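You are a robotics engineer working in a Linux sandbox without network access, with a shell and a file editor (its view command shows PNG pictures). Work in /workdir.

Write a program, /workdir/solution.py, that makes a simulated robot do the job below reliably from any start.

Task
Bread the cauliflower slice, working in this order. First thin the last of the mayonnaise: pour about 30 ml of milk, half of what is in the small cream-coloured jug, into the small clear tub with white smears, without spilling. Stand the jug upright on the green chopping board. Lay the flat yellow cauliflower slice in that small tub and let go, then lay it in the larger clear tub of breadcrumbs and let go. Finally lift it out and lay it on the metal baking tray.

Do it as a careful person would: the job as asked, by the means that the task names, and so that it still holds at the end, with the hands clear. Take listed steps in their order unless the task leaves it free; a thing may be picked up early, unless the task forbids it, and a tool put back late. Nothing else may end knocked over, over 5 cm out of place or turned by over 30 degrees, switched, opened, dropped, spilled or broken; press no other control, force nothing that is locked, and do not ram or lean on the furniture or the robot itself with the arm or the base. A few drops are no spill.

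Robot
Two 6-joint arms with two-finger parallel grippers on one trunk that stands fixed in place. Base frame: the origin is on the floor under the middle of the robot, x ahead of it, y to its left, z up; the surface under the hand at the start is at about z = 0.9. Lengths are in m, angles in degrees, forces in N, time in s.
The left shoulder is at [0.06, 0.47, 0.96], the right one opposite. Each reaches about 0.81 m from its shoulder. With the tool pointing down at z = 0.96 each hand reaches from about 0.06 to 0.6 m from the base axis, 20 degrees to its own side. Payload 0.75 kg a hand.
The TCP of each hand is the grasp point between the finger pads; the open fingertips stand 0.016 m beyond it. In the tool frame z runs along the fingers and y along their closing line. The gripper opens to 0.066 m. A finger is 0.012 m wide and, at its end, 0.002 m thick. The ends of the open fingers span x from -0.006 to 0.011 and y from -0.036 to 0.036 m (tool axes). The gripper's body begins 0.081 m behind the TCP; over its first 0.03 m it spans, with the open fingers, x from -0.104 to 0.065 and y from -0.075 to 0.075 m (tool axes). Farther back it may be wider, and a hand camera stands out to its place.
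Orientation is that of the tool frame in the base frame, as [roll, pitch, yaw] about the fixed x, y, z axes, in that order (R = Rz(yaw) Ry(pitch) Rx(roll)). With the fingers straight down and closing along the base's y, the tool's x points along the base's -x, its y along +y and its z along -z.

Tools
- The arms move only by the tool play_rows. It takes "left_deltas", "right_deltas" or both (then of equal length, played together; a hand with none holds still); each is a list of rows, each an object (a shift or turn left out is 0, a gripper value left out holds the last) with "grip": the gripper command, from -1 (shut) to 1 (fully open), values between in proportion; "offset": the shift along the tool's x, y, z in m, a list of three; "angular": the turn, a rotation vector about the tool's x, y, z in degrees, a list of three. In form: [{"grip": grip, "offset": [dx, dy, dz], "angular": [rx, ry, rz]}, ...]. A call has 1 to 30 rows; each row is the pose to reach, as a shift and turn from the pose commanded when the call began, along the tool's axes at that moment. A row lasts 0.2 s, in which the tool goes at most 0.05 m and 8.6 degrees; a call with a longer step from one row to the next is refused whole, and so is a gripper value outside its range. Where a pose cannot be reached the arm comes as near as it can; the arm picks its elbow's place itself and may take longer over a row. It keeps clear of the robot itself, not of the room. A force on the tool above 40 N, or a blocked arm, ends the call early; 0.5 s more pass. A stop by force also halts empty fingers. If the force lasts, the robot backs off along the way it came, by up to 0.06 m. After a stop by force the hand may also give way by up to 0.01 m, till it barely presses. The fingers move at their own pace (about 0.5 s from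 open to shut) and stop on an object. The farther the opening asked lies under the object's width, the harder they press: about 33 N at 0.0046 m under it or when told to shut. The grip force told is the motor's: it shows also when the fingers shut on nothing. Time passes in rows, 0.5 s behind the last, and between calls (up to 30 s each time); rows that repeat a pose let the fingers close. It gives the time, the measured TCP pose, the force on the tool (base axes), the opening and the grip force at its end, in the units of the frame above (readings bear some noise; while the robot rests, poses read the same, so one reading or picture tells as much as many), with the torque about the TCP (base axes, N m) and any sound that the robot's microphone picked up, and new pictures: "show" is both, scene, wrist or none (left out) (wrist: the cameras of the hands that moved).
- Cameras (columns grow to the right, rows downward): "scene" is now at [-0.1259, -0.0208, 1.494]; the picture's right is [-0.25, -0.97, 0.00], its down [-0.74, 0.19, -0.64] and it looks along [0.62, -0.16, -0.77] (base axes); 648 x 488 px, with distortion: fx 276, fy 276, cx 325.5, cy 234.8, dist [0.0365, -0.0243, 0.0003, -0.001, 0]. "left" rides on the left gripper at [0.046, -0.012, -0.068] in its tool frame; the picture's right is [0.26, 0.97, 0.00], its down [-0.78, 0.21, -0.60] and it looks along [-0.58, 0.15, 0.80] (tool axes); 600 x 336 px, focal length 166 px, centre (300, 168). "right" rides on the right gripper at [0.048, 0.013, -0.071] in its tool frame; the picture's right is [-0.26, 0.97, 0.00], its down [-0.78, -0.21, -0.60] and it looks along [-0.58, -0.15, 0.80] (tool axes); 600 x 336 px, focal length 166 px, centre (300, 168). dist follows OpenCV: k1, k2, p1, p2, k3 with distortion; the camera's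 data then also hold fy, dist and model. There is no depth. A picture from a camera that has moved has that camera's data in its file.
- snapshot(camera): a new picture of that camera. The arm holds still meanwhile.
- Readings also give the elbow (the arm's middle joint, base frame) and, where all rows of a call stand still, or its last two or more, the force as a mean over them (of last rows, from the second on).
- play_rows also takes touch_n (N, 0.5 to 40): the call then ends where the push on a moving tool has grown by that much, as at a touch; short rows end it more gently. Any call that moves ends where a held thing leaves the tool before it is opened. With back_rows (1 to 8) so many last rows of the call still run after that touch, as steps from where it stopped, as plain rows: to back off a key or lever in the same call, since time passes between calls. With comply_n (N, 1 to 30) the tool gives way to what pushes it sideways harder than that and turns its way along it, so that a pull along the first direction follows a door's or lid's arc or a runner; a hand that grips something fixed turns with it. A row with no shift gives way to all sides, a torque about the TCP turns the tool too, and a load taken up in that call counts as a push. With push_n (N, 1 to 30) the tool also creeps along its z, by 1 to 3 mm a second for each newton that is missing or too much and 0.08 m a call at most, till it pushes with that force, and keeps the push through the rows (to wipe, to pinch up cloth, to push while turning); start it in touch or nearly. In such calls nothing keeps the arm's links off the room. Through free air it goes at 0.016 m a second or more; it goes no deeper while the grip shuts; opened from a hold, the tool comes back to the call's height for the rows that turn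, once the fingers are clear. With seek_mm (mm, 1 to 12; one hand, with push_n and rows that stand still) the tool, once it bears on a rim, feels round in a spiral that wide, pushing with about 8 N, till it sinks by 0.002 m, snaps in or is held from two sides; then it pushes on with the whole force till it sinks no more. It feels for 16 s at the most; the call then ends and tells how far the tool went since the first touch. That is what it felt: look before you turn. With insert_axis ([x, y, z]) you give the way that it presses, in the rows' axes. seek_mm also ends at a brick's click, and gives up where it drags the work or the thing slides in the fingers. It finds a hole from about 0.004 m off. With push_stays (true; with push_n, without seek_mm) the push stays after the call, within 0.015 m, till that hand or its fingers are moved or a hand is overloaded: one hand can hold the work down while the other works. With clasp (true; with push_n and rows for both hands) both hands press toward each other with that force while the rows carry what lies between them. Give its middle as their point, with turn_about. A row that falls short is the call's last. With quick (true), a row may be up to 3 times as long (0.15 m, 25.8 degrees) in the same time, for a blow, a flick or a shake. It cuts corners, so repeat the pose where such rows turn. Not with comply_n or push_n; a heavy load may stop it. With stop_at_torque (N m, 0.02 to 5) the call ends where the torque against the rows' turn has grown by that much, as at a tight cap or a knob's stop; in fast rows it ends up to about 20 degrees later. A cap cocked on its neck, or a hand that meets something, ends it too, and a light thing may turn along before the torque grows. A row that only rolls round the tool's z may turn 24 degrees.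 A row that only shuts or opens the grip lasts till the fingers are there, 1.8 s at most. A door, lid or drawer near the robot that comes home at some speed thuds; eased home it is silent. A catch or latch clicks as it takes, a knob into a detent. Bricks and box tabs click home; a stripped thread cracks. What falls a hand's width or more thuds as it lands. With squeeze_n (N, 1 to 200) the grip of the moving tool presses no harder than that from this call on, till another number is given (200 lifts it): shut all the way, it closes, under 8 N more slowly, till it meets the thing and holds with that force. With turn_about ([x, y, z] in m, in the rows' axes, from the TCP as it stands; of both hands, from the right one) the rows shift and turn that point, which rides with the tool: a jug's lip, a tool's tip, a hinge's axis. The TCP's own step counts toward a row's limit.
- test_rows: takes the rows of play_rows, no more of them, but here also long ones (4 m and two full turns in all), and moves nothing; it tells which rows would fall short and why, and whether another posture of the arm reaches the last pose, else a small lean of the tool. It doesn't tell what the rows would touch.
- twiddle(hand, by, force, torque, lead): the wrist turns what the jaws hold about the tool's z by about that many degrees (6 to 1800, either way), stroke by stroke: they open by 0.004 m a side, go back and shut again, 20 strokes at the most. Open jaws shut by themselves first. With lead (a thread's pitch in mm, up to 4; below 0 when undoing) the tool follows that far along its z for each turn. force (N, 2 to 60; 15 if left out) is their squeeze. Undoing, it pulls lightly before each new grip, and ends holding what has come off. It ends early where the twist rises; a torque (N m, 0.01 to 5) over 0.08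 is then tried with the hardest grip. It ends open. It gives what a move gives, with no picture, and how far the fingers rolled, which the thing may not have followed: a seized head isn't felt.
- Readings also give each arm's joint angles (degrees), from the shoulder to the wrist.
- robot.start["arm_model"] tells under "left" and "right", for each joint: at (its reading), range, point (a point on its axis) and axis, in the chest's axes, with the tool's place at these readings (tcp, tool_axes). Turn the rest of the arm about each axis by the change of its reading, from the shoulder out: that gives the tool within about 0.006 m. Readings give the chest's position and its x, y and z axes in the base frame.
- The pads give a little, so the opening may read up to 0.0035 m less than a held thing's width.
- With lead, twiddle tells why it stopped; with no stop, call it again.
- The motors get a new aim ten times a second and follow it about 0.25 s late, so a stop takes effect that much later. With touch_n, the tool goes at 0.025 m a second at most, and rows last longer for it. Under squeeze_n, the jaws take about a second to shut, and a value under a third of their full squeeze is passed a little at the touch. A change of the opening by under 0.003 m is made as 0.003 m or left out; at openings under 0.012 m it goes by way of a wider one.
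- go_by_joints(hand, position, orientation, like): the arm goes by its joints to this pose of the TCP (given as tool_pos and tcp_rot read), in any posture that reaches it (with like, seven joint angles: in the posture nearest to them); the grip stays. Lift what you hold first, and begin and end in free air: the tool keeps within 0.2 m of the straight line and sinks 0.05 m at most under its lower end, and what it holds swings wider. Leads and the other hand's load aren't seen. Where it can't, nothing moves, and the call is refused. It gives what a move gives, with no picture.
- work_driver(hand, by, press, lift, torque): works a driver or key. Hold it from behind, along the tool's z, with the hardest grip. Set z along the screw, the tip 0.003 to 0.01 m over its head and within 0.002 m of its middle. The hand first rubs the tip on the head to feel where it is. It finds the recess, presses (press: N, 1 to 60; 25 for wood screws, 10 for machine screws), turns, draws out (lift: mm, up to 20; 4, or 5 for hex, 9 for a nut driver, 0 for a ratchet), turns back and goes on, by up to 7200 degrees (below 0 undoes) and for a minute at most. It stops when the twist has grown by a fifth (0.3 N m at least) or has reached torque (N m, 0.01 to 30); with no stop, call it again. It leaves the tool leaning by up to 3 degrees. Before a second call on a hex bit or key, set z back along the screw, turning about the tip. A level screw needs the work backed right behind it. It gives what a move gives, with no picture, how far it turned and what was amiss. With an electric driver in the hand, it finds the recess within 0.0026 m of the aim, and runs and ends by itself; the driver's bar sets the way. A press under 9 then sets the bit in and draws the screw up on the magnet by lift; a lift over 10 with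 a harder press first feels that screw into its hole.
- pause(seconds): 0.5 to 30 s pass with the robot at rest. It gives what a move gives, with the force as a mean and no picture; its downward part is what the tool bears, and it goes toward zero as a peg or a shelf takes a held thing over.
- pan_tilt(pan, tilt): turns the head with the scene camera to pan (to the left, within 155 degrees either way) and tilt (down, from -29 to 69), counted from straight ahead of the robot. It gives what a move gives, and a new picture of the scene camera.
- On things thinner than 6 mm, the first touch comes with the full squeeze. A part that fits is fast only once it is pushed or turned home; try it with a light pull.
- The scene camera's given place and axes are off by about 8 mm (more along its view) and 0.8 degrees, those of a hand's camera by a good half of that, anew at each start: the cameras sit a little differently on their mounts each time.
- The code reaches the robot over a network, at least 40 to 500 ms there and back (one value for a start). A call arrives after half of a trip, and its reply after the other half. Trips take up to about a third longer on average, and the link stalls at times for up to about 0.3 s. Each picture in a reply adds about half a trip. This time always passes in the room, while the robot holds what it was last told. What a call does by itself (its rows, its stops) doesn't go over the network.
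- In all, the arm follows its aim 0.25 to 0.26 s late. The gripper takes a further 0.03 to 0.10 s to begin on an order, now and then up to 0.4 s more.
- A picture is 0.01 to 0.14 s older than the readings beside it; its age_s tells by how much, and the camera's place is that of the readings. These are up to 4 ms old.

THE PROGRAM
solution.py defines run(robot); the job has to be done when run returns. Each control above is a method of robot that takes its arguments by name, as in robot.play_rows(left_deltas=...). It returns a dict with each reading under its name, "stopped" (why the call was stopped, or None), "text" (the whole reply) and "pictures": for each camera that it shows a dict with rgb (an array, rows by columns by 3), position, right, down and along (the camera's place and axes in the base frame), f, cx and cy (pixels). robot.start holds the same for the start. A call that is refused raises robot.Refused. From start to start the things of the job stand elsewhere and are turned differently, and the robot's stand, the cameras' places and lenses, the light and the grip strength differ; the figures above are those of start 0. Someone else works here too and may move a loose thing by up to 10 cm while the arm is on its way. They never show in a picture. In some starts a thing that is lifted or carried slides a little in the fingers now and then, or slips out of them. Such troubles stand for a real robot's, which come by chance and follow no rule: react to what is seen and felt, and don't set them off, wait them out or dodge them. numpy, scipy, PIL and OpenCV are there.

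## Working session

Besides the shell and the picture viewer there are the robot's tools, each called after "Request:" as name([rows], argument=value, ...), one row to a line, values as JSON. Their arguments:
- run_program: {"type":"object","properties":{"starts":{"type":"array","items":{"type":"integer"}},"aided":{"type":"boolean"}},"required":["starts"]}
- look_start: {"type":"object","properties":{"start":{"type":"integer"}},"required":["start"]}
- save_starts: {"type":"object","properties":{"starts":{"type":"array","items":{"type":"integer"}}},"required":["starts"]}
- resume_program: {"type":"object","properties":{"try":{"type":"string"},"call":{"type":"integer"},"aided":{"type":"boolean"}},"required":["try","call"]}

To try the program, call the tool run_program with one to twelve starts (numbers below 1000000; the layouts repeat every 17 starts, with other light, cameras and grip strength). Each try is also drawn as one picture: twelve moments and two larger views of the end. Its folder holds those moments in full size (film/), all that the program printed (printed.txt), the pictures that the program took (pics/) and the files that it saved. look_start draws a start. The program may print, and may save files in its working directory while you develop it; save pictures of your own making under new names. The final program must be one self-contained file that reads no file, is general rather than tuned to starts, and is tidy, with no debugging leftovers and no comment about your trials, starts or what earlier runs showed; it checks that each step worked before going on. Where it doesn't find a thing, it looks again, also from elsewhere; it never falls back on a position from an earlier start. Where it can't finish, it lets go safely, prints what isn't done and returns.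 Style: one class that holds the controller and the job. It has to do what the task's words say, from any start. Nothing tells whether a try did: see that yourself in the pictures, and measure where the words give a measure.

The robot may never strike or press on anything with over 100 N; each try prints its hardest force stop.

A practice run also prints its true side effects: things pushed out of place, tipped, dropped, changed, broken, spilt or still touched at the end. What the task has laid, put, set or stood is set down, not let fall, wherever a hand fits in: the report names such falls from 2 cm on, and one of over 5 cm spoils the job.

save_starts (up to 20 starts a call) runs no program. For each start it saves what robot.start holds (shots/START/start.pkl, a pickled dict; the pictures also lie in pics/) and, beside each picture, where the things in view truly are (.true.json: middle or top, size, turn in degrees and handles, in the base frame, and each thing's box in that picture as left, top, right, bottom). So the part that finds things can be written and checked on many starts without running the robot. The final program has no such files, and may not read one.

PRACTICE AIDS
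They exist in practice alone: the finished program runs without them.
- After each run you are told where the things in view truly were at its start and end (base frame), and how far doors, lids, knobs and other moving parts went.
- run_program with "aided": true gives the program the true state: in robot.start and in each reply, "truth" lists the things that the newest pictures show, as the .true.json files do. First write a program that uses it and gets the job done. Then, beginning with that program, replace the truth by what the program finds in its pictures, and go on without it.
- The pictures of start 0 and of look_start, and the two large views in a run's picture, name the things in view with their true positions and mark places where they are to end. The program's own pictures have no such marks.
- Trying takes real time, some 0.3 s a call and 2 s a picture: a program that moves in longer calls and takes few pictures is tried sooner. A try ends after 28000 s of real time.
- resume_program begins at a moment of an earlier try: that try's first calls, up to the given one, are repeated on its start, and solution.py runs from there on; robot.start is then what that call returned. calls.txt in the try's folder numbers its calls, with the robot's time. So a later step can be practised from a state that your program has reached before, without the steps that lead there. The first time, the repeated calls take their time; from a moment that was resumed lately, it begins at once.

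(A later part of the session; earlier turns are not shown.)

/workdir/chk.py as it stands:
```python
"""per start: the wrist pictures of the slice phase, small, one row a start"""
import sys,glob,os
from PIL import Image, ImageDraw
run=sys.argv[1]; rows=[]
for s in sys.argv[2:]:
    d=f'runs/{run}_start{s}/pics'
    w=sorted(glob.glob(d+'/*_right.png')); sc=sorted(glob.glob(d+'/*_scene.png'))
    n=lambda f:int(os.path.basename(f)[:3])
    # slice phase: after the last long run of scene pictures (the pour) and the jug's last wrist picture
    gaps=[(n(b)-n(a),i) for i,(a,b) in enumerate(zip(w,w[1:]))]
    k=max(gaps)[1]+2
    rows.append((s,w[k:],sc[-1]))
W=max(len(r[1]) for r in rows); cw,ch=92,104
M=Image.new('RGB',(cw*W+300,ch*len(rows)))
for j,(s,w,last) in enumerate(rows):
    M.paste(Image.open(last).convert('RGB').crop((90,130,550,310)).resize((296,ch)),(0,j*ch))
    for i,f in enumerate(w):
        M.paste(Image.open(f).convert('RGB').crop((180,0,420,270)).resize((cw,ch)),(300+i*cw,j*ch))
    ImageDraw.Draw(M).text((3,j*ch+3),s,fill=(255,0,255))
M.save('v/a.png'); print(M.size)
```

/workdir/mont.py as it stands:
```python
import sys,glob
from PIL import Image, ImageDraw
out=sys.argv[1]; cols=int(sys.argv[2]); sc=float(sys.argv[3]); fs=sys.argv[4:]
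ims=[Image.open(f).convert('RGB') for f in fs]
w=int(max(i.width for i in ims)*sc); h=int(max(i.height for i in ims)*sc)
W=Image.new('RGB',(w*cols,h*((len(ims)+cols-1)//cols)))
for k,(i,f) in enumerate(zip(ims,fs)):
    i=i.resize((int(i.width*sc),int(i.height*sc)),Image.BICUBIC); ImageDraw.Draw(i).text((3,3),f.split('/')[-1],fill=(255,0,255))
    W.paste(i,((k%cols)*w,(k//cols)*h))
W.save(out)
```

View /workdir/v/a.png

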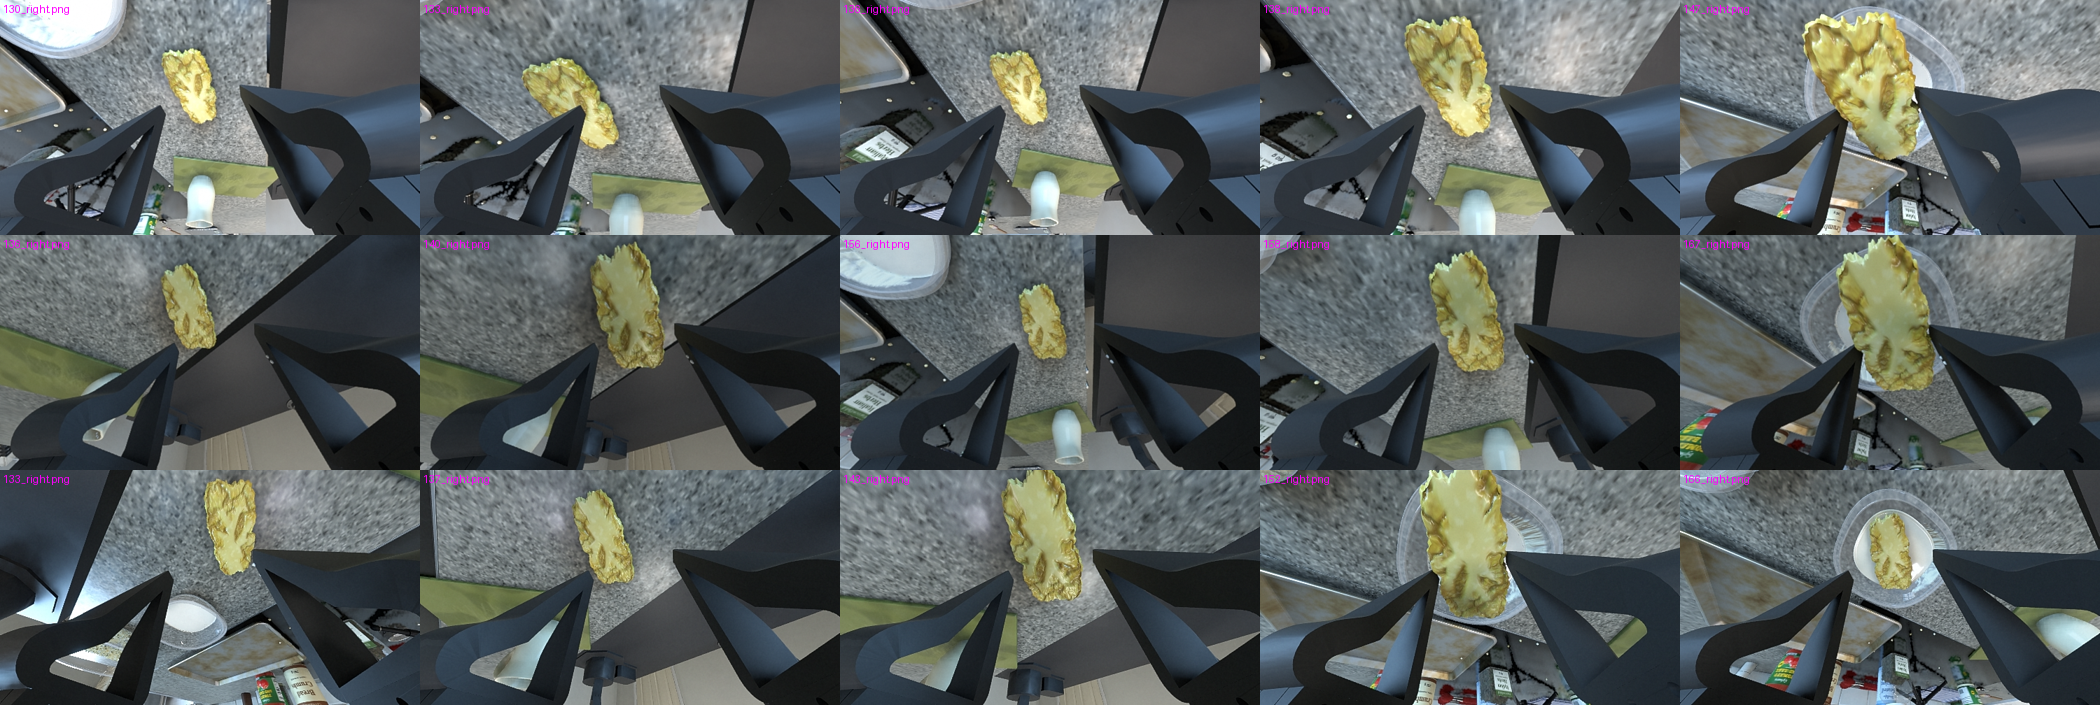

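Request:
run_program(starts=[192,193,194,195,196,197,198,199,200,201,202,203])

```text
start 192: the program ran to its end; ended at 276 s after 200 calls; force stops 0; side effects: none; picture: runs/076_start192/film.png
truly, at the start (base frame, m): milk jug middle [0.568, -0.14, 0.95], turned 0.0 degrees; mayonnaise tub middle [0.419, -0.281, 0.92], turned 177.0 degrees; chopping board top [0.403, 0.205, 0.907], turned 82.0 degrees; narrow cauliflower slice middle [0.338, -0.113, 0.908], turned -108.0 degrees; mayo tub top [0.419, -0.281, 0.904], turned 177.0 degrees; crumb tub top [0.383, -0.527, 0.904], turned -1.0 degrees; tray top [0.72, -0.35, 0.904], turned -90.0 degrees; crumb tub middle [0.383, -0.527, 0.926], turned -1.0 degrees; chopping board middle [0.403, 0.205, 0.903], turned 82.0 degrees
truly, at the end (base frame, m): milk jug middle [0.434, 0.144, 0.957], turned 63.0 degrees; mayonnaise tub middle [0.418, -0.282, 0.92], turned 177.0 degrees; chopping board top [0.403, 0.205, 0.907], turned 82.0 degrees; narrow cauliflower slice middle [0.68, -0.457, 0.912], turned -178.0 degrees; mayo tub top [0.418, -0.282, 0.904], turned 177.0 degrees; crumb tub top [0.381, -0.53, 0.904], turned -1.0 degrees; tray top [0.72, -0.35, 0.904], turned -90.0 degrees; crumb tub middle [0.381, -0.53, 0.926], turned -1.0 degrees; kitchen scale tare button middle [0.584, 0.755, 0.919], slid to -0.0 (shut 0.0, open 0.002)
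truly, parts that move: kitchen scale tare button slides from 0 (shut) to 2 (open) mm: -0 at the start, -0 to -0 on the way, -0 at the end; top right drawer unit drawer slides from 0 (shut) to 475 (open) mm: 0 at the start, 0 to 0 on the way, 0 at the end; second right drawer unit drawer slides from 0 (shut) to 475 (open) mm: 0 at the start, 0 to 0 on the way, 0 at the end; right base cupboard door turns from 0 (shut) to 108 (open) degrees: 0 at the start, 0 to 0 on the way, 0 at the end; third right drawer unit drawer slides from 0 (shut) to 475 (open) mm: 0 at the start, 0 to 0 on the way, 0 at the end

start 193: the program ran to its end; ended at 278 s after 196 calls; force stops 0; side effects: none; picture: runs/076_start193/film.png
truly, at the start (base frame, m): milk jug middle [0.518, -0.19, 0.95], turned 0.0 degrees; mayonnaise tub middle [0.353, -0.295, 0.92], turned 176.0 degrees; chopping board top [0.397, 0.147, 0.907], turned 65.0 degrees; narrow cauliflower slice middle [0.271, -0.118, 0.908], turned -70.0 degrees; mayo tub top [0.353, -0.295, 0.904], turned 176.0 degrees; crumb tub top [0.36, -0.551, 0.904], turned -121.0 degrees; tray top [0.67, -0.4, 0.904], turned -90.0 degrees; crumb tub middle [0.36, -0.551, 0.926], turned -121.0 degrees; chopping board middle [0.397, 0.147, 0.903], turned 65.0 degrees
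truly, at the end (base frame, m): milk jug middle [0.414, 0.142, 0.957], turned 65.0 degrees; mayonnaise tub middle [0.353, -0.296, 0.92], turned 177.0 degrees; chopping board top [0.397, 0.147, 0.907], turned 65.0 degrees; narrow cauliflower slice middle [0.63, -0.461, 0.912], turned -179.0 degrees; mayo tub top [0.353, -0.296, 0.904], turned 177.0 degrees; crumb tub top [0.361, -0.553, 0.904], turned -121.0 degrees; tray top [0.67, -0.4, 0.904], turned -90.0 degrees; crumb tub middle [0.361, -0.553, 0.926], turned -121.0 degrees; kitchen scale tare button middle [0.534, 0.705, 0.919], slid to -0.0 (shut 0.0, open 0.002); top right drawer unit drawer middle [0.458, -0.55, 0.781], slid to 0.0 (shut 0.0, open 0.475); top left drawer unit drawer middle [0.458, 0.7, 0.78], slid to 0.0 (shut 0.0, open 0.475)
truly, parts that move: top left drawer unit drawer slides from 0 (shut) to 475 (open) mm: 0 at the start, 0 to 0 on the way, 0 at the end; top right drawer unit drawer slides from 0 (shut) to 475 (open) mm: 0 at the start, 0 to 0 on the way, 0 at the end; kitchen scale tare button slides from 0 (shut) to 2 (open) mm: -0 at the start, -0 to -0 on the way, -0 at the end; second right drawer unit drawer slides from 0 (shut) to 475 (open) mm: 0 at the start, 0 to 0 on the way, 0 at the end; right base cupboard door turns from 0 (shut) to 108 (open) degrees: 0 at the start, 0 to 0 on the way, 0 at the end

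start 194: the program ran to its end; ended at 315 s after 220 calls; force stops 0; side effects: none; picture: runs/076_start194/film.png
truly, at the start (base frame, m): milk jug middle [0.568, -0.14, 0.95], turned 0.0 degrees; mayonnaise tub middle [0.376, -0.294, 0.92], turned 179.0 degrees; chopping board top [0.441, 0.23, 0.907], turned 162.0 degrees; narrow cauliflower slice middle [0.36, -0.097, 0.908], turned 66.0 degrees; mayo tub top [0.376, -0.294, 0.904], turned 179.0 degrees; crumb tub top [0.381, -0.521, 0.904], turned 9.0 degrees; tray top [0.72, -0.35, 0.904], turned -90.0 degrees; crumb tub middle [0.381, -0.521, 0.926], turned 9.0 degrees; chopping board middle [0.441, 0.23, 0.903], turned 162.0 degrees; top right drawer unit drawer middle [0.509, -0.5, 0.781], slid to 0.0 (shut 0.0, open 0.475)
truly, at the end (base frame, m): milk jug middle [0.337, 0.216, 0.957], turned 74.0 degrees; mayonnaise tub middle [0.372, -0.293, 0.92], turned 178.0 degrees; narrow cauliflower slice middle [0.427, -0.521, 0.938], turned -5.0 degrees; mayo tub top [0.372, -0.293, 0.904], turned 178.0 degrees; crumb tub top [0.381, -0.521, 0.904], turned 9.0 degrees; tray top [0.72, -0.35, 0.904], turned -90.0 degrees; crumb tub middle [0.381, -0.521, 0.926], turned 9.0 degrees; kitchen scale tare button middle [0.584, 0.755, 0.919], slid to -0.0 (shut 0.0, open 0.002)
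truly, parts that move: top right drawer unit drawer slides from 0 (shut) to 475 (open) mm: 0 at the start, 0 to 0 on the way, 0 at the end; kitchen scale tare button slides from 0 (shut) to 2 (open) mm: -0 at the start, -0 to -0 on the way, -0 at the end; second right drawer unit drawer slides from 0 (shut) to 475 (open) mm: 0 at the start, 0 to 0 on the way, 0 at the end; right base cupboard door turns from 0 (shut) to 108 (open) degrees: 0 at the start, 0 to 0 on the way, 0 at the end; third right drawer unit drawer slides from 0 (shut) to 475 (open) mm: 0 at the start, 0 to 0 on the way, 0 at the end
Not done, as the slice is not where it was: lay the slice on the tray

start 195: the program ran to its end; ended at 366 s after 204 calls; force stops 0; side effects: none; picture: runs/076_start195/film.png
truly, at the start (base frame, m): milk jug middle [0.568, -0.09, 0.95], turned 0.0 degrees; mayonnaise tub middle [0.496, -0.221, 0.92], turned -180.0 degrees; chopping board top [0.438, 0.248, 0.907], turned -155.0 degrees; narrow cauliflower slice middle [0.33, -0.052, 0.908], turned -93.0 degrees; mayo tub top [0.496, -0.221, 0.904], turned -180.0 degrees; crumb tub top [0.402, -0.524, 0.904], turned -94.0 degrees; tray top [0.72, -0.3, 0.904], turned -90.0 degrees; chopping board middle [0.438, 0.248, 0.903], turned -155.0 degrees; crumb tub middle [0.402, -0.524, 0.926], turned -94.0 degrees
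truly, at the end (base frame, m): milk jug middle [0.39, 0.189, 0.957], turned 64.0 degrees; mayonnaise tub middle [0.494, -0.22, 0.92], turned 180.0 degrees; chopping board top [0.438, 0.248, 0.907], turned -155.0 degrees; narrow cauliflower slice middle [0.679, -0.407, 0.912], turned -175.0 degrees; mayo tub top [0.494, -0.22, 0.904], turned 180.0 degrees; crumb tub top [0.405, -0.523, 0.904], turned -94.0 degrees; tray top [0.72, -0.3, 0.904], turned -90.0 degrees; crumb tub middle [0.405, -0.523, 0.926], turned -94.0 degrees; kitchen scale tare button middle [0.584, 0.805, 0.919], slid to -0.0 (shut 0.0, open 0.002)
truly, parts that move: kitchen scale tare button slides from 0 (shut) to 2 (open) mm: -0 at the start, -0 to -0 on the way, -0 at the end; top right drawer unit drawer slides from 0 (shut) to 475 (open) mm: 0 at the start, 0 to 0 on the way, 0 at the end; second right drawer unit drawer slides from 0 (shut) to 475 (open) mm: 0 at the start, 0 to 0 on the way, 0 at the end; right base cupboard door turns from 0 (shut) to 108 (open) degrees: 0 at the start, 0 to 0 on the way, 0 at the end; third right drawer unit drawer slides from 0 (shut) to 475 (open) mm: 0 at the start, 0 to 0 on the way, 0 at the end

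start 196: the program ran to its end; ended at 297 s after 198 calls; force stops 0; side effects: none; picture: runs/076_start196/film.png
truly, at the start (base frame, m): milk jug middle [0.518, -0.14, 0.95], turned 0.0 degrees; mayonnaise tub middle [0.424, -0.279, 0.92], turned 173.0 degrees; chopping board top [0.488, 0.159, 0.907], turned 2.0 degrees; narrow cauliflower slice middle [0.283, -0.084, 0.908], turned -25.0 degrees; mayo tub top [0.424, -0.279, 0.904], turned 173.0 degrees; crumb tub top [0.332, -0.525, 0.904], turned 173.0 degrees; tray top [0.67, -0.35, 0.904], turned -90.0 degrees; crumb tub middle [0.332, -0.525, 0.926], turned 173.0 degrees; chopping board middle [0.488, 0.159, 0.903], turned 2.0 degrees
truly, at the end (base frame, m): milk jug middle [0.463, 0.153, 0.957], turned 58.0 degrees; mayonnaise tub middle [0.42, -0.278, 0.92], turned 171.0 degrees; chopping board top [0.488, 0.159, 0.907], turned 2.0 degrees; narrow cauliflower slice middle [0.622, -0.459, 0.912], turned 2.0 degrees; mayo tub top [0.42, -0.278, 0.904], turned 171.0 degrees; crumb tub top [0.331, -0.527, 0.904], turned 173.0 degrees; tray top [0.67, -0.35, 0.904], turned -90.0 degrees; crumb tub middle [0.331, -0.527, 0.926], turned 173.0 degrees; kitchen scale tare button middle [0.534, 0.755, 0.919], slid to -0.0 (shut 0.0, open 0.002); top right drawer unit drawer middle [0.459, -0.5, 0.781], slid to 0.0 (shut 0.0, open 0.475)
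truly, parts that move: top right drawer unit drawer slides from 0 (shut) to 475 (open) mm: 0 at the start, 0 to 0 on the way, 0 at the end; kitchen scale tare button slides from 0 (shut) to 2 (open) mm: -0 at the start, -0 to -0 on the way, -0 at the end; second right drawer unit drawer slides from 0 (shut) to 475 (open) mm: 0 at the start, 0 to 0 on the way, 0 at the end; right base cupboard door turns from 0 (shut) to 108 (open) degrees: 0 at the start, 0 to 0 on the way, 0 at the end

start 197: the program ran to its end; ended at 257 s after 173 calls; force stops 0; side effects: none; picture: runs/076_start197/film.png
truly, at the start (base frame, m): milk jug middle [0.518, -0.09, 0.95], turned 0.0 degrees; mayonnaise tub middle [0.313, -0.229, 0.92], turned 95.0 degrees; chopping board top [0.466, 0.17, 0.907], turned 6.0 degrees; narrow cauliflower slice middle [0.344, -0.036, 0.908], turned 127.0 degrees; mayo tub top [0.313, -0.229, 0.904], turned 95.0 degrees; crumb tub top [0.329, -0.487, 0.904], turned 114.0 degrees; tray top [0.67, -0.3, 0.904], turned -90.0 degrees; crumb tub middle [0.329, -0.487, 0.926], turned 114.0 degrees; top right drawer unit drawer middle [0.459, -0.45, 0.781], slid to 0.0 (shut 0.0, open 0.475); chopping board middle [0.466, 0.17, 0.903], turned 6.0 degrees; baking tray middle [0.67, -0.3, 0.909], turned -90.0 degrees
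truly, at the end (base frame, m): milk jug middle [0.423, 0.176, 0.957], turned 55.0 degrees; mayonnaise tub middle [0.311, -0.23, 0.92], turned 94.0 degrees; chopping board top [0.466, 0.17, 0.907], turned 6.0 degrees; narrow cauliflower slice middle [0.626, -0.408, 0.912], turned 7.0 degrees; mayo tub top [0.311, -0.23, 0.904], turned 94.0 degrees; crumb tub top [0.329, -0.487, 0.904], turned 114.0 degrees; tray top [0.67, -0.3, 0.904], turned -90.0 degrees; crumb tub middle [0.329, -0.487, 0.926], turned 114.0 degrees; top right drawer unit drawer middle [0.459, -0.45, 0.781], slid to 0.0 (shut 0.0, open 0.475)
truly, parts that move: top right drawer unit drawer slides from 0 (shut) to 475 (open) mm: 0 at the start, 0 to 0 on the way, 0 at the end; second right drawer unit drawer slides from 0 (shut) to 475 (open) mm: 0 at the start, 0 to 0 on the way, 0 at the end; right base cupboard door turns from 0 (shut) to 108 (open) degrees: 0 at the start, 0 to 0 on the way, 0 at the end

start 198: the program ran to its end; ended at 323 s after 195 calls; force stops 0; side effects: none; picture: runs/076_start198/film.png
truly, at the start (base frame, m): milk jug middle [0.518, -0.04, 0.95], turned 0.0 degrees; mayonnaise tub middle [0.42, -0.17, 0.92], turned -90.0 degrees; chopping board top [0.378, 0.273, 0.907], turned 10.0 degrees; narrow cauliflower slice middle [0.375, -0.038, 0.908], turned -171.0 degrees; mayo tub top [0.42, -0.17, 0.904], turned -90.0 degrees; crumb tub top [0.333, -0.421, 0.904], turned -2.0 degrees; tray top [0.67, -0.25, 0.904], turned -90.0 degrees; crumb tub middle [0.333, -0.421, 0.926], turned -2.0 degrees; chopping board middle [0.378, 0.273, 0.903], turned 10.0 degrees; top right drawer unit drawer middle [0.459, -0.4, 0.781], slid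 to 0.0 (shut 0.0, open 0.475)
truly, at the end (base frame, m): milk jug middle [0.297, 0.23, 0.957], turned 67.0 degrees; mayonnaise tub middle [0.42, -0.171, 0.92], turned -90.0 degrees; chopping board top [0.378, 0.273, 0.907], turned 10.0 degrees; narrow cauliflower slice middle [0.63, -0.353, 0.912], turned -168.0 degrees; mayo tub top [0.42, -0.171, 0.904], turned -90.0 degrees; crumb tub top [0.332, -0.42, 0.904], turned -1.0 degrees; tray top [0.67, -0.25, 0.904], turned -90.0 degrees; crumb tub middle [0.332, -0.42, 0.926], turned -1.0 degrees; chopping board middle [0.378, 0.273, 0.903], turned 10.0 degrees
truly, parts that move: top right drawer unit drawer slides from 0 (shut) to 475 (open) mm: 0 at the start, 0 to 0 on the way, 0 at the end; second right drawer unit drawer slides from 0 (shut) to 475 (open) mm: 0 at the start, 0 to 0 on the way, 0 at the end; right base cupboard door turns from 0 (shut) to 108 (open) degrees: 0 at the start, 0 to 0 on the way, 0 at the end

start 199: the program ran to its end; ended at 326 s after 181 calls; force stops 0; side effects: none; picture: runs/076_start199/film.png
truly, at the start (base frame, m): milk jug middle [0.518, -0.14, 0.95], turned 0.0 degrees; mayonnaise tub middle [0.419, -0.282, 0.92], turned -179.0 degrees; chopping board top [0.358, 0.176, 0.907], turned 154.0 degrees; narrow cauliflower slice middle [0.338, -0.126, 0.908], turned -91.0 degrees; mayo tub top [0.419, -0.282, 0.904], turned -179.0 degrees; crumb tub top [0.322, -0.57, 0.904], turned 92.0 degrees; tray top [0.67, -0.35, 0.904], turned -90.0 degrees; crumb tub middle [0.322, -0.57, 0.926], turned 92.0 degrees; top right drawer unit drawer middle [0.459, -0.5, 0.781], slid to 0.0 (shut 0.0, open 0.475); chopping board middle [0.358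, 0.176, 0.903], turned 154.0 degrees; baking tray middle [0.67, -0.35, 0.909], turned -90.0 degrees; kitchen scale tare button middle [0.534, 0.755, 0.919], slid to -0.0 (shut 0.0, open 0.002)
truly, at the end (base frame, m): milk jug middle [0.419, 0.156, 0.957], turned 64.0 degrees; mayonnaise tub middle [0.417, -0.286, 0.92], turned -179.0 degrees; chopping board top [0.358, 0.176, 0.907], turned 154.0 degrees; narrow cauliflower slice middle [0.623, -0.455, 0.912], turned -177.0 degrees; mayo tub top [0.417, -0.286, 0.904], turned -179.0 degrees; crumb tub top [0.324, -0.569, 0.904], turned 92.0 degrees; tray top [0.67, -0.35, 0.904], turned -90.0 degrees; crumb tub middle [0.324, -0.569, 0.926], turned 92.0 degrees; kitchen scale tare button middle [0.534, 0.755, 0.919], slid to -0.0 (shut 0.0, open 0.002); top right drawer unit drawer middle [0.459, -0.5, 0.781], slid to 0.0 (shut 0.0, open 0.475)
truly, parts that move: top right drawer unit drawer slides from 0 (shut) to 475 (open) mm: 0 at the start, 0 to 0 on the way, 0 at the end; kitchen scale tare button slides from 0 (shut) to 2 (open) mm: -0 at the start, -0 to -0 on the way, -0 at the end; second right drawer unit drawer slides from 0 (shut) to 475 (open) mm: 0 at the start, 0 to 0 on the way, 0 at the end; right base cupboard door turns from 0 (shut) to 108 (open) degrees: 0 at the start, 0 to 0 on the way, 0 at the end

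start 200: the program ran to its end; ended at 276 s after 196 calls; force stops 0; side effects: none; picture: runs/076_start200/film.png
truly, at the start (base frame, m): milk jug middle [0.518, -0.04, 0.95], turned 0.0 degrees; mayonnaise tub middle [0.405, -0.182, 0.92], turned -4.0 degrees; chopping board top [0.358, 0.309, 0.907], turned -176.0 degrees; narrow cauliflower slice middle [0.39, -0.009, 0.908], turned -106.0 degrees; mayo tub top [0.405, -0.182, 0.904], turned -4.0 degrees; crumb tub top [0.342, -0.428, 0.904], turned 54.0 degrees; tray top [0.67, -0.25, 0.904], turned -90.0 degrees; chopping board middle [0.358, 0.309, 0.903], turned -176.0 degrees; crumb tub middle [0.342, -0.428, 0.926], turned 54.0 degrees; top right drawer unit drawer middle [0.459, -0.4, 0.781], slid to 0.0 (shut 0.0, open 0.475)
truly, at the end (base frame, m): milk jug middle [0.273, 0.259, 0.957], turned 66.0 degrees; mayonnaise tub middle [0.406, -0.182, 0.92], turned -4.0 degrees; chopping board top [0.358, 0.309, 0.907], turned -176.0 degrees; narrow cauliflower slice middle [0.631, -0.354, 0.912], turned -168.0 degrees; mayo tub top [0.406, -0.182, 0.904], turned -4.0 degrees; crumb tub top [0.342, -0.426, 0.904], turned 54.0 degrees; tray top [0.67, -0.25, 0.904], turned -90.0 degrees; crumb tub middle [0.342, -0.426, 0.926], turned 54.0 degrees; chopping board middle [0.358, 0.309, 0.903], turned -176.0 degrees
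truly, parts that move: top right drawer unit drawer slides from 0 (shut) to 475 (open) mm: 0 at the start, 0 to 0 on the way, 0 at the end; second right drawer unit drawer slides from 0 (shut) to 475 (open) mm: 0 at the start, 0 to 0 on the way, 0 at the end; right base cupboard door turns from 0 (shut) to 108 (open) degrees: 0 at the start, 0 to 0 on the way, 0 at the end

start 201: the program ran to its end; ended at 326 s after 209 calls; force stops 0; side effects: none; picture: runs/076_start201/film.png
truly, at the start (base frame, m): milk jug middle [0.518, -0.04, 0.95], turned 0.0 degrees; mayonnaise tub middle [0.42, -0.17, 0.92], turned -90.0 degrees; chopping board top [0.464, 0.231, 0.907], turned 8.0 degrees; narrow cauliflower slice middle [0.311, -0.012, 0.908], turned -153.0 degrees; mayo tub top [0.42, -0.17, 0.904], turned -90.0 degrees; crumb tub top [0.35, -0.386, 0.904], turned -74.0 degrees; tray top [0.67, -0.25, 0.904], turned -90.0 degrees; crumb tub middle [0.35, -0.386, 0.926], turned -74.0 degrees; chopping board middle [0.464, 0.231, 0.903], turned 8.0 degrees; top right drawer unit drawer middle [0.459, -0.4, 0.781], slid to 0.0 (shut 0.0, open 0.475); baking tray middle [0.67, -0.25, 0.909], turned -90.0 degrees
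truly, at the end (base frame, m): milk jug middle [0.41, 0.196, 0.957], turned 55.0 degrees; mayonnaise tub middle [0.425, -0.176, 0.92], turned -89.0 degrees; narrow cauliflower slice middle [0.63, -0.356, 0.912], turned -169.0 degrees; mayo tub top [0.425, -0.176, 0.904], turned -89.0 degrees; crumb tub top [0.349, -0.388, 0.904], turned -74.0 degrees; tray top [0.67, -0.25, 0.904], turned -90.0 degrees; crumb tub middle [0.349, -0.388, 0.926], turned -74.0 degrees; kitchen scale tare button middle [0.534, 0.855, 0.919], slid to -0.0 (shut 0.0, open 0.002)
truly, parts that move: top right drawer unit drawer slides from 0 (shut) to 475 (open) mm: 0 at the start, 0 to 0 on the way, 0 at the end; kitchen scale tare button slides from 0 (shut) to 2 (open) mm: -0 at the start, -0 to -0 on the way, -0 at the end; second right drawer unit drawer slides from 0 (shut) to 475 (open) mm: 0 at the start, 0 to 0 on the way, 0 at the end; right base cupboard door turns from 0 (shut) to 108 (open) degrees: 0 at the start, 0 to 0 on the way, 0 at the end

start 202: the program ran to its end; ended at 286 s after 193 calls; force stops 0; side effects: none; picture: runs/076_start202/film.png
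truly, at the start (base frame, m): milk jug middle [0.518, -0.04, 0.95], turned 0.0 degrees; mayonnaise tub middle [0.421, -0.179, 0.92], turned 171.0 degrees; chopping board top [0.373, 0.325, 0.907], turned -164.0 degrees; narrow cauliflower slice middle [0.283, 0.017, 0.908], turned 148.0 degrees; mayo tub top [0.421, -0.179, 0.904], turned 171.0 degrees; crumb tub top [0.373, -0.466, 0.904], turned 91.0 degrees; tray top [0.67, -0.25, 0.904], turned -90.0 degrees; chopping board middle [0.373, 0.325, 0.903], turned -164.0 degrees; crumb tub middle [0.373, -0.466, 0.926], turned 91.0 degrees; top right drawer unit drawer middle [0.459, -0.4, 0.781], slid to 0.0 (shut 0.0, open 0.475)
truly, at the end (base frame, m): milk jug middle [0.304, 0.256, 0.957], turned 64.0 degrees; mayonnaise tub middle [0.42, -0.182, 0.92], turned 173.0 degrees; chopping board top [0.373, 0.325, 0.907], turned -164.0 degrees; narrow cauliflower slice middle [0.626, -0.356, 0.912], turned -170.0 degrees; mayo tub top [0.42, -0.182, 0.904], turned 173.0 degrees; crumb tub top [0.376, -0.467, 0.904], turned 91.0 degrees; tray top [0.67, -0.25, 0.904], turned -90.0 degrees; crumb tub middle [0.376, -0.467, 0.926], turned 91.0 degrees; chopping board middle [0.373, 0.325, 0.903], turned -164.0 degrees; kitchen scale tare button middle [0.534, 0.855, 0.919], slid to -0.0 (shut 0.0, open 0.002)
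truly, parts that move: top right drawer unit drawer slides from 0 (shut) to 475 (open) mm: 0 at the start, 0 to 0 on the way, 0 at the end; kitchen scale tare button slides from 0 (shut) to 2 (open) mm: -0 at the start, -0 to -0 on the way, -0 at the end; second right drawer unit drawer slides from 0 (shut) to 475 (open) mm: 0 at the start, 0 to 0 on the way, 0 at the end; right base cupboard door turns from 0 (shut) to 108 (open) degrees: 0 at the start, 0 to 0 on the way, 0 at the end

start 203: the program ran to its end; ended at 311 s after 206 calls; force stops 0; side effects: none; picture: runs/076_start203/film.png
truly, at the start (base frame, m): milk jug middle [0.518, -0.09, 0.95], turned 0.0 degrees; mayonnaise tub middle [0.376, -0.236, 0.92], turned -10.0 degrees; chopping board top [0.403, 0.25, 0.907], turned 99.0 degrees; narrow cauliflower slice middle [0.388, -0.055, 0.908], turned -74.0 degrees; mayo tub top [0.376, -0.236, 0.904], turned -10.0 degrees; crumb tub top [0.354, -0.568, 0.904], turned -91.0 degrees; tray top [0.67, -0.3, 0.904], turned -90.0 degrees; crumb tub middle [0.354, -0.568, 0.926], turned -91.0 degrees; chopping board middle [0.403, 0.25, 0.903], turned 99.0 degrees; top right drawer unit drawer middle [0.459, -0.45, 0.781], slid to 0.0 (shut 0.0, open 0.475); baking tray middle [0.67, -0.3, 0.909], turned -90.0 degrees
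truly, at the end (base frame, m): milk jug middle [0.376, 0.189, 0.957], turned 69.0 degrees; mayonnaise tub middle [0.375, -0.238, 0.92], turned -9.0 degrees; chopping board top [0.403, 0.25, 0.907], turned 99.0 degrees; narrow cauliflower slice middle [0.63, -0.404, 0.912], turned -172.0 degrees; mayo tub top [0.375, -0.238, 0.904], turned -9.0 degrees; crumb tub top [0.355, -0.567, 0.904], turned -91.0 degrees; tray top [0.67, -0.3, 0.904], turned -90.0 degrees; crumb tub middle [0.355, -0.567, 0.926], turned -91.0 degrees; kitchen scale tare button middle [0.534, 0.805, 0.919], slid to -0.0 (shut 0.0, open 0.002); top right drawer unit drawer middle [0.459, -0.45, 0.781], slid to 0.0 (shut 0.0, open 0.475)
truly, parts that move: top right drawer unit drawer slides from 0 (shut) to 475 (open) mm: 0 at the start, 0 to 0 on the way, 0 at the end; kitchen scale tare button slides from 0 (shut) to 2 (open) mm: -0 at the start, -0 to -0 on the way, -0 at the end; second right drawer unit drawer slides from 0 (shut) to 475 (open) mm: 0 at the start, 0 to 0 on the way, 0 at the end; right base cupboard door turns from 0 (shut) to 108 (open) degrees: 0 at the start, 0 to 0 on the way, 0 at the end
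```

```bash
cd /workdir; python chk.py 076 $(seq 192 203); cp v/a.png v/b.png; ls runs/076_start194/pics | grep png | tail -36 | tr '\n' ' '; tail -62 runs/076_start194/calls.txt | tr '\n' ';'; python mont.py v/a.png 4 0.8 $(ls runs/076_start194/pics/*_right.png | tail -14)
```

```text
(1772, 1248)
120_right.png 121_scene.png 132_scene.png 133_scene.png 137_scene.png 140_right.png 146_right.png 150_scene.png 153_scene.png 154_right.png 162_scene.png 163_right.png 165_scene.png 167_right.png 171_right.png 176_scene.png 179_scene.png 180_right.png 187_scene.png 188_right.png 190_scene.png 192_right.png 196_right.png 201_scene.png 209_scene.png 212_right.png 215_scene.png 217_right.png 220_scene.png 222_right.png 225_scene.png 227_right.png 230_scene.png 232_right.png 235_scene.png 237_right.png 159 234.4 s play_rows;160 238.8 s play_rows;161 238.9 s snapshot;162 239.1 s snapshot;163 242.3 s play_rows;164 245.0 s play_rows;165 245.8 s play_rows;166 247.1 s play_rows;167 248.9 s play_rows;168 250.8 s play_rows;169 250.9 s snapshot;170 251.2 s snapshot;171 253.1 s play_rows;172 253.3 s snapshot;173 255.6 s play_rows;174 255.7 s snapshot;175 259.4 s play_rows;176 260.4 s play_rows;177 261.2 s play_rows;178 261.4 s snapshot;179 263.4 s play_rows;180 266.3 s play_rows;181 268.2 s play_rows;182 268.3 s snapshot;183 270.8 s play_rows;184 274.3 s play_rows;185 275.1 s go_by_joints;186 276.8 s play_rows;187 279.2 s play_rows;188 280.4 s play_rows;189 281.3 s play_rows;190 281.4 s snapshot;191 283.3 s go_by_joints;192 284.8 s play_rows;193 284.9 s snapshot;194 288.8 s play_rows;195 289.6 s play_rows;196 289.8 s snapshot;197 291.6 s play_rows;198 291.7 s snapshot;199 293.7 s play_rows;200 294.6 s play_rows;201 294.7 s snapshot;202 296.6 s play_rows;203 296.7 s snapshot;204 298.8 s play_rows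;205 299.6 s play_rows;206 299.8 s snapshot;207 301.5 s play_rows;208 301.7 s snapshot;209 303.7 s play_rows;210 304.5 s play_rows;211 304.7 s snapshot;212 306.5 s play_rows;213 306.7 s snapshot;214 308.8 s play_rows;215 309.6 s play_rows;216 309.8 s snapshot;217 311.6 s play_rows;218 311.8 s snapshot;219 313.8 s play_rows;220 315.4 s go_by_joints;
```

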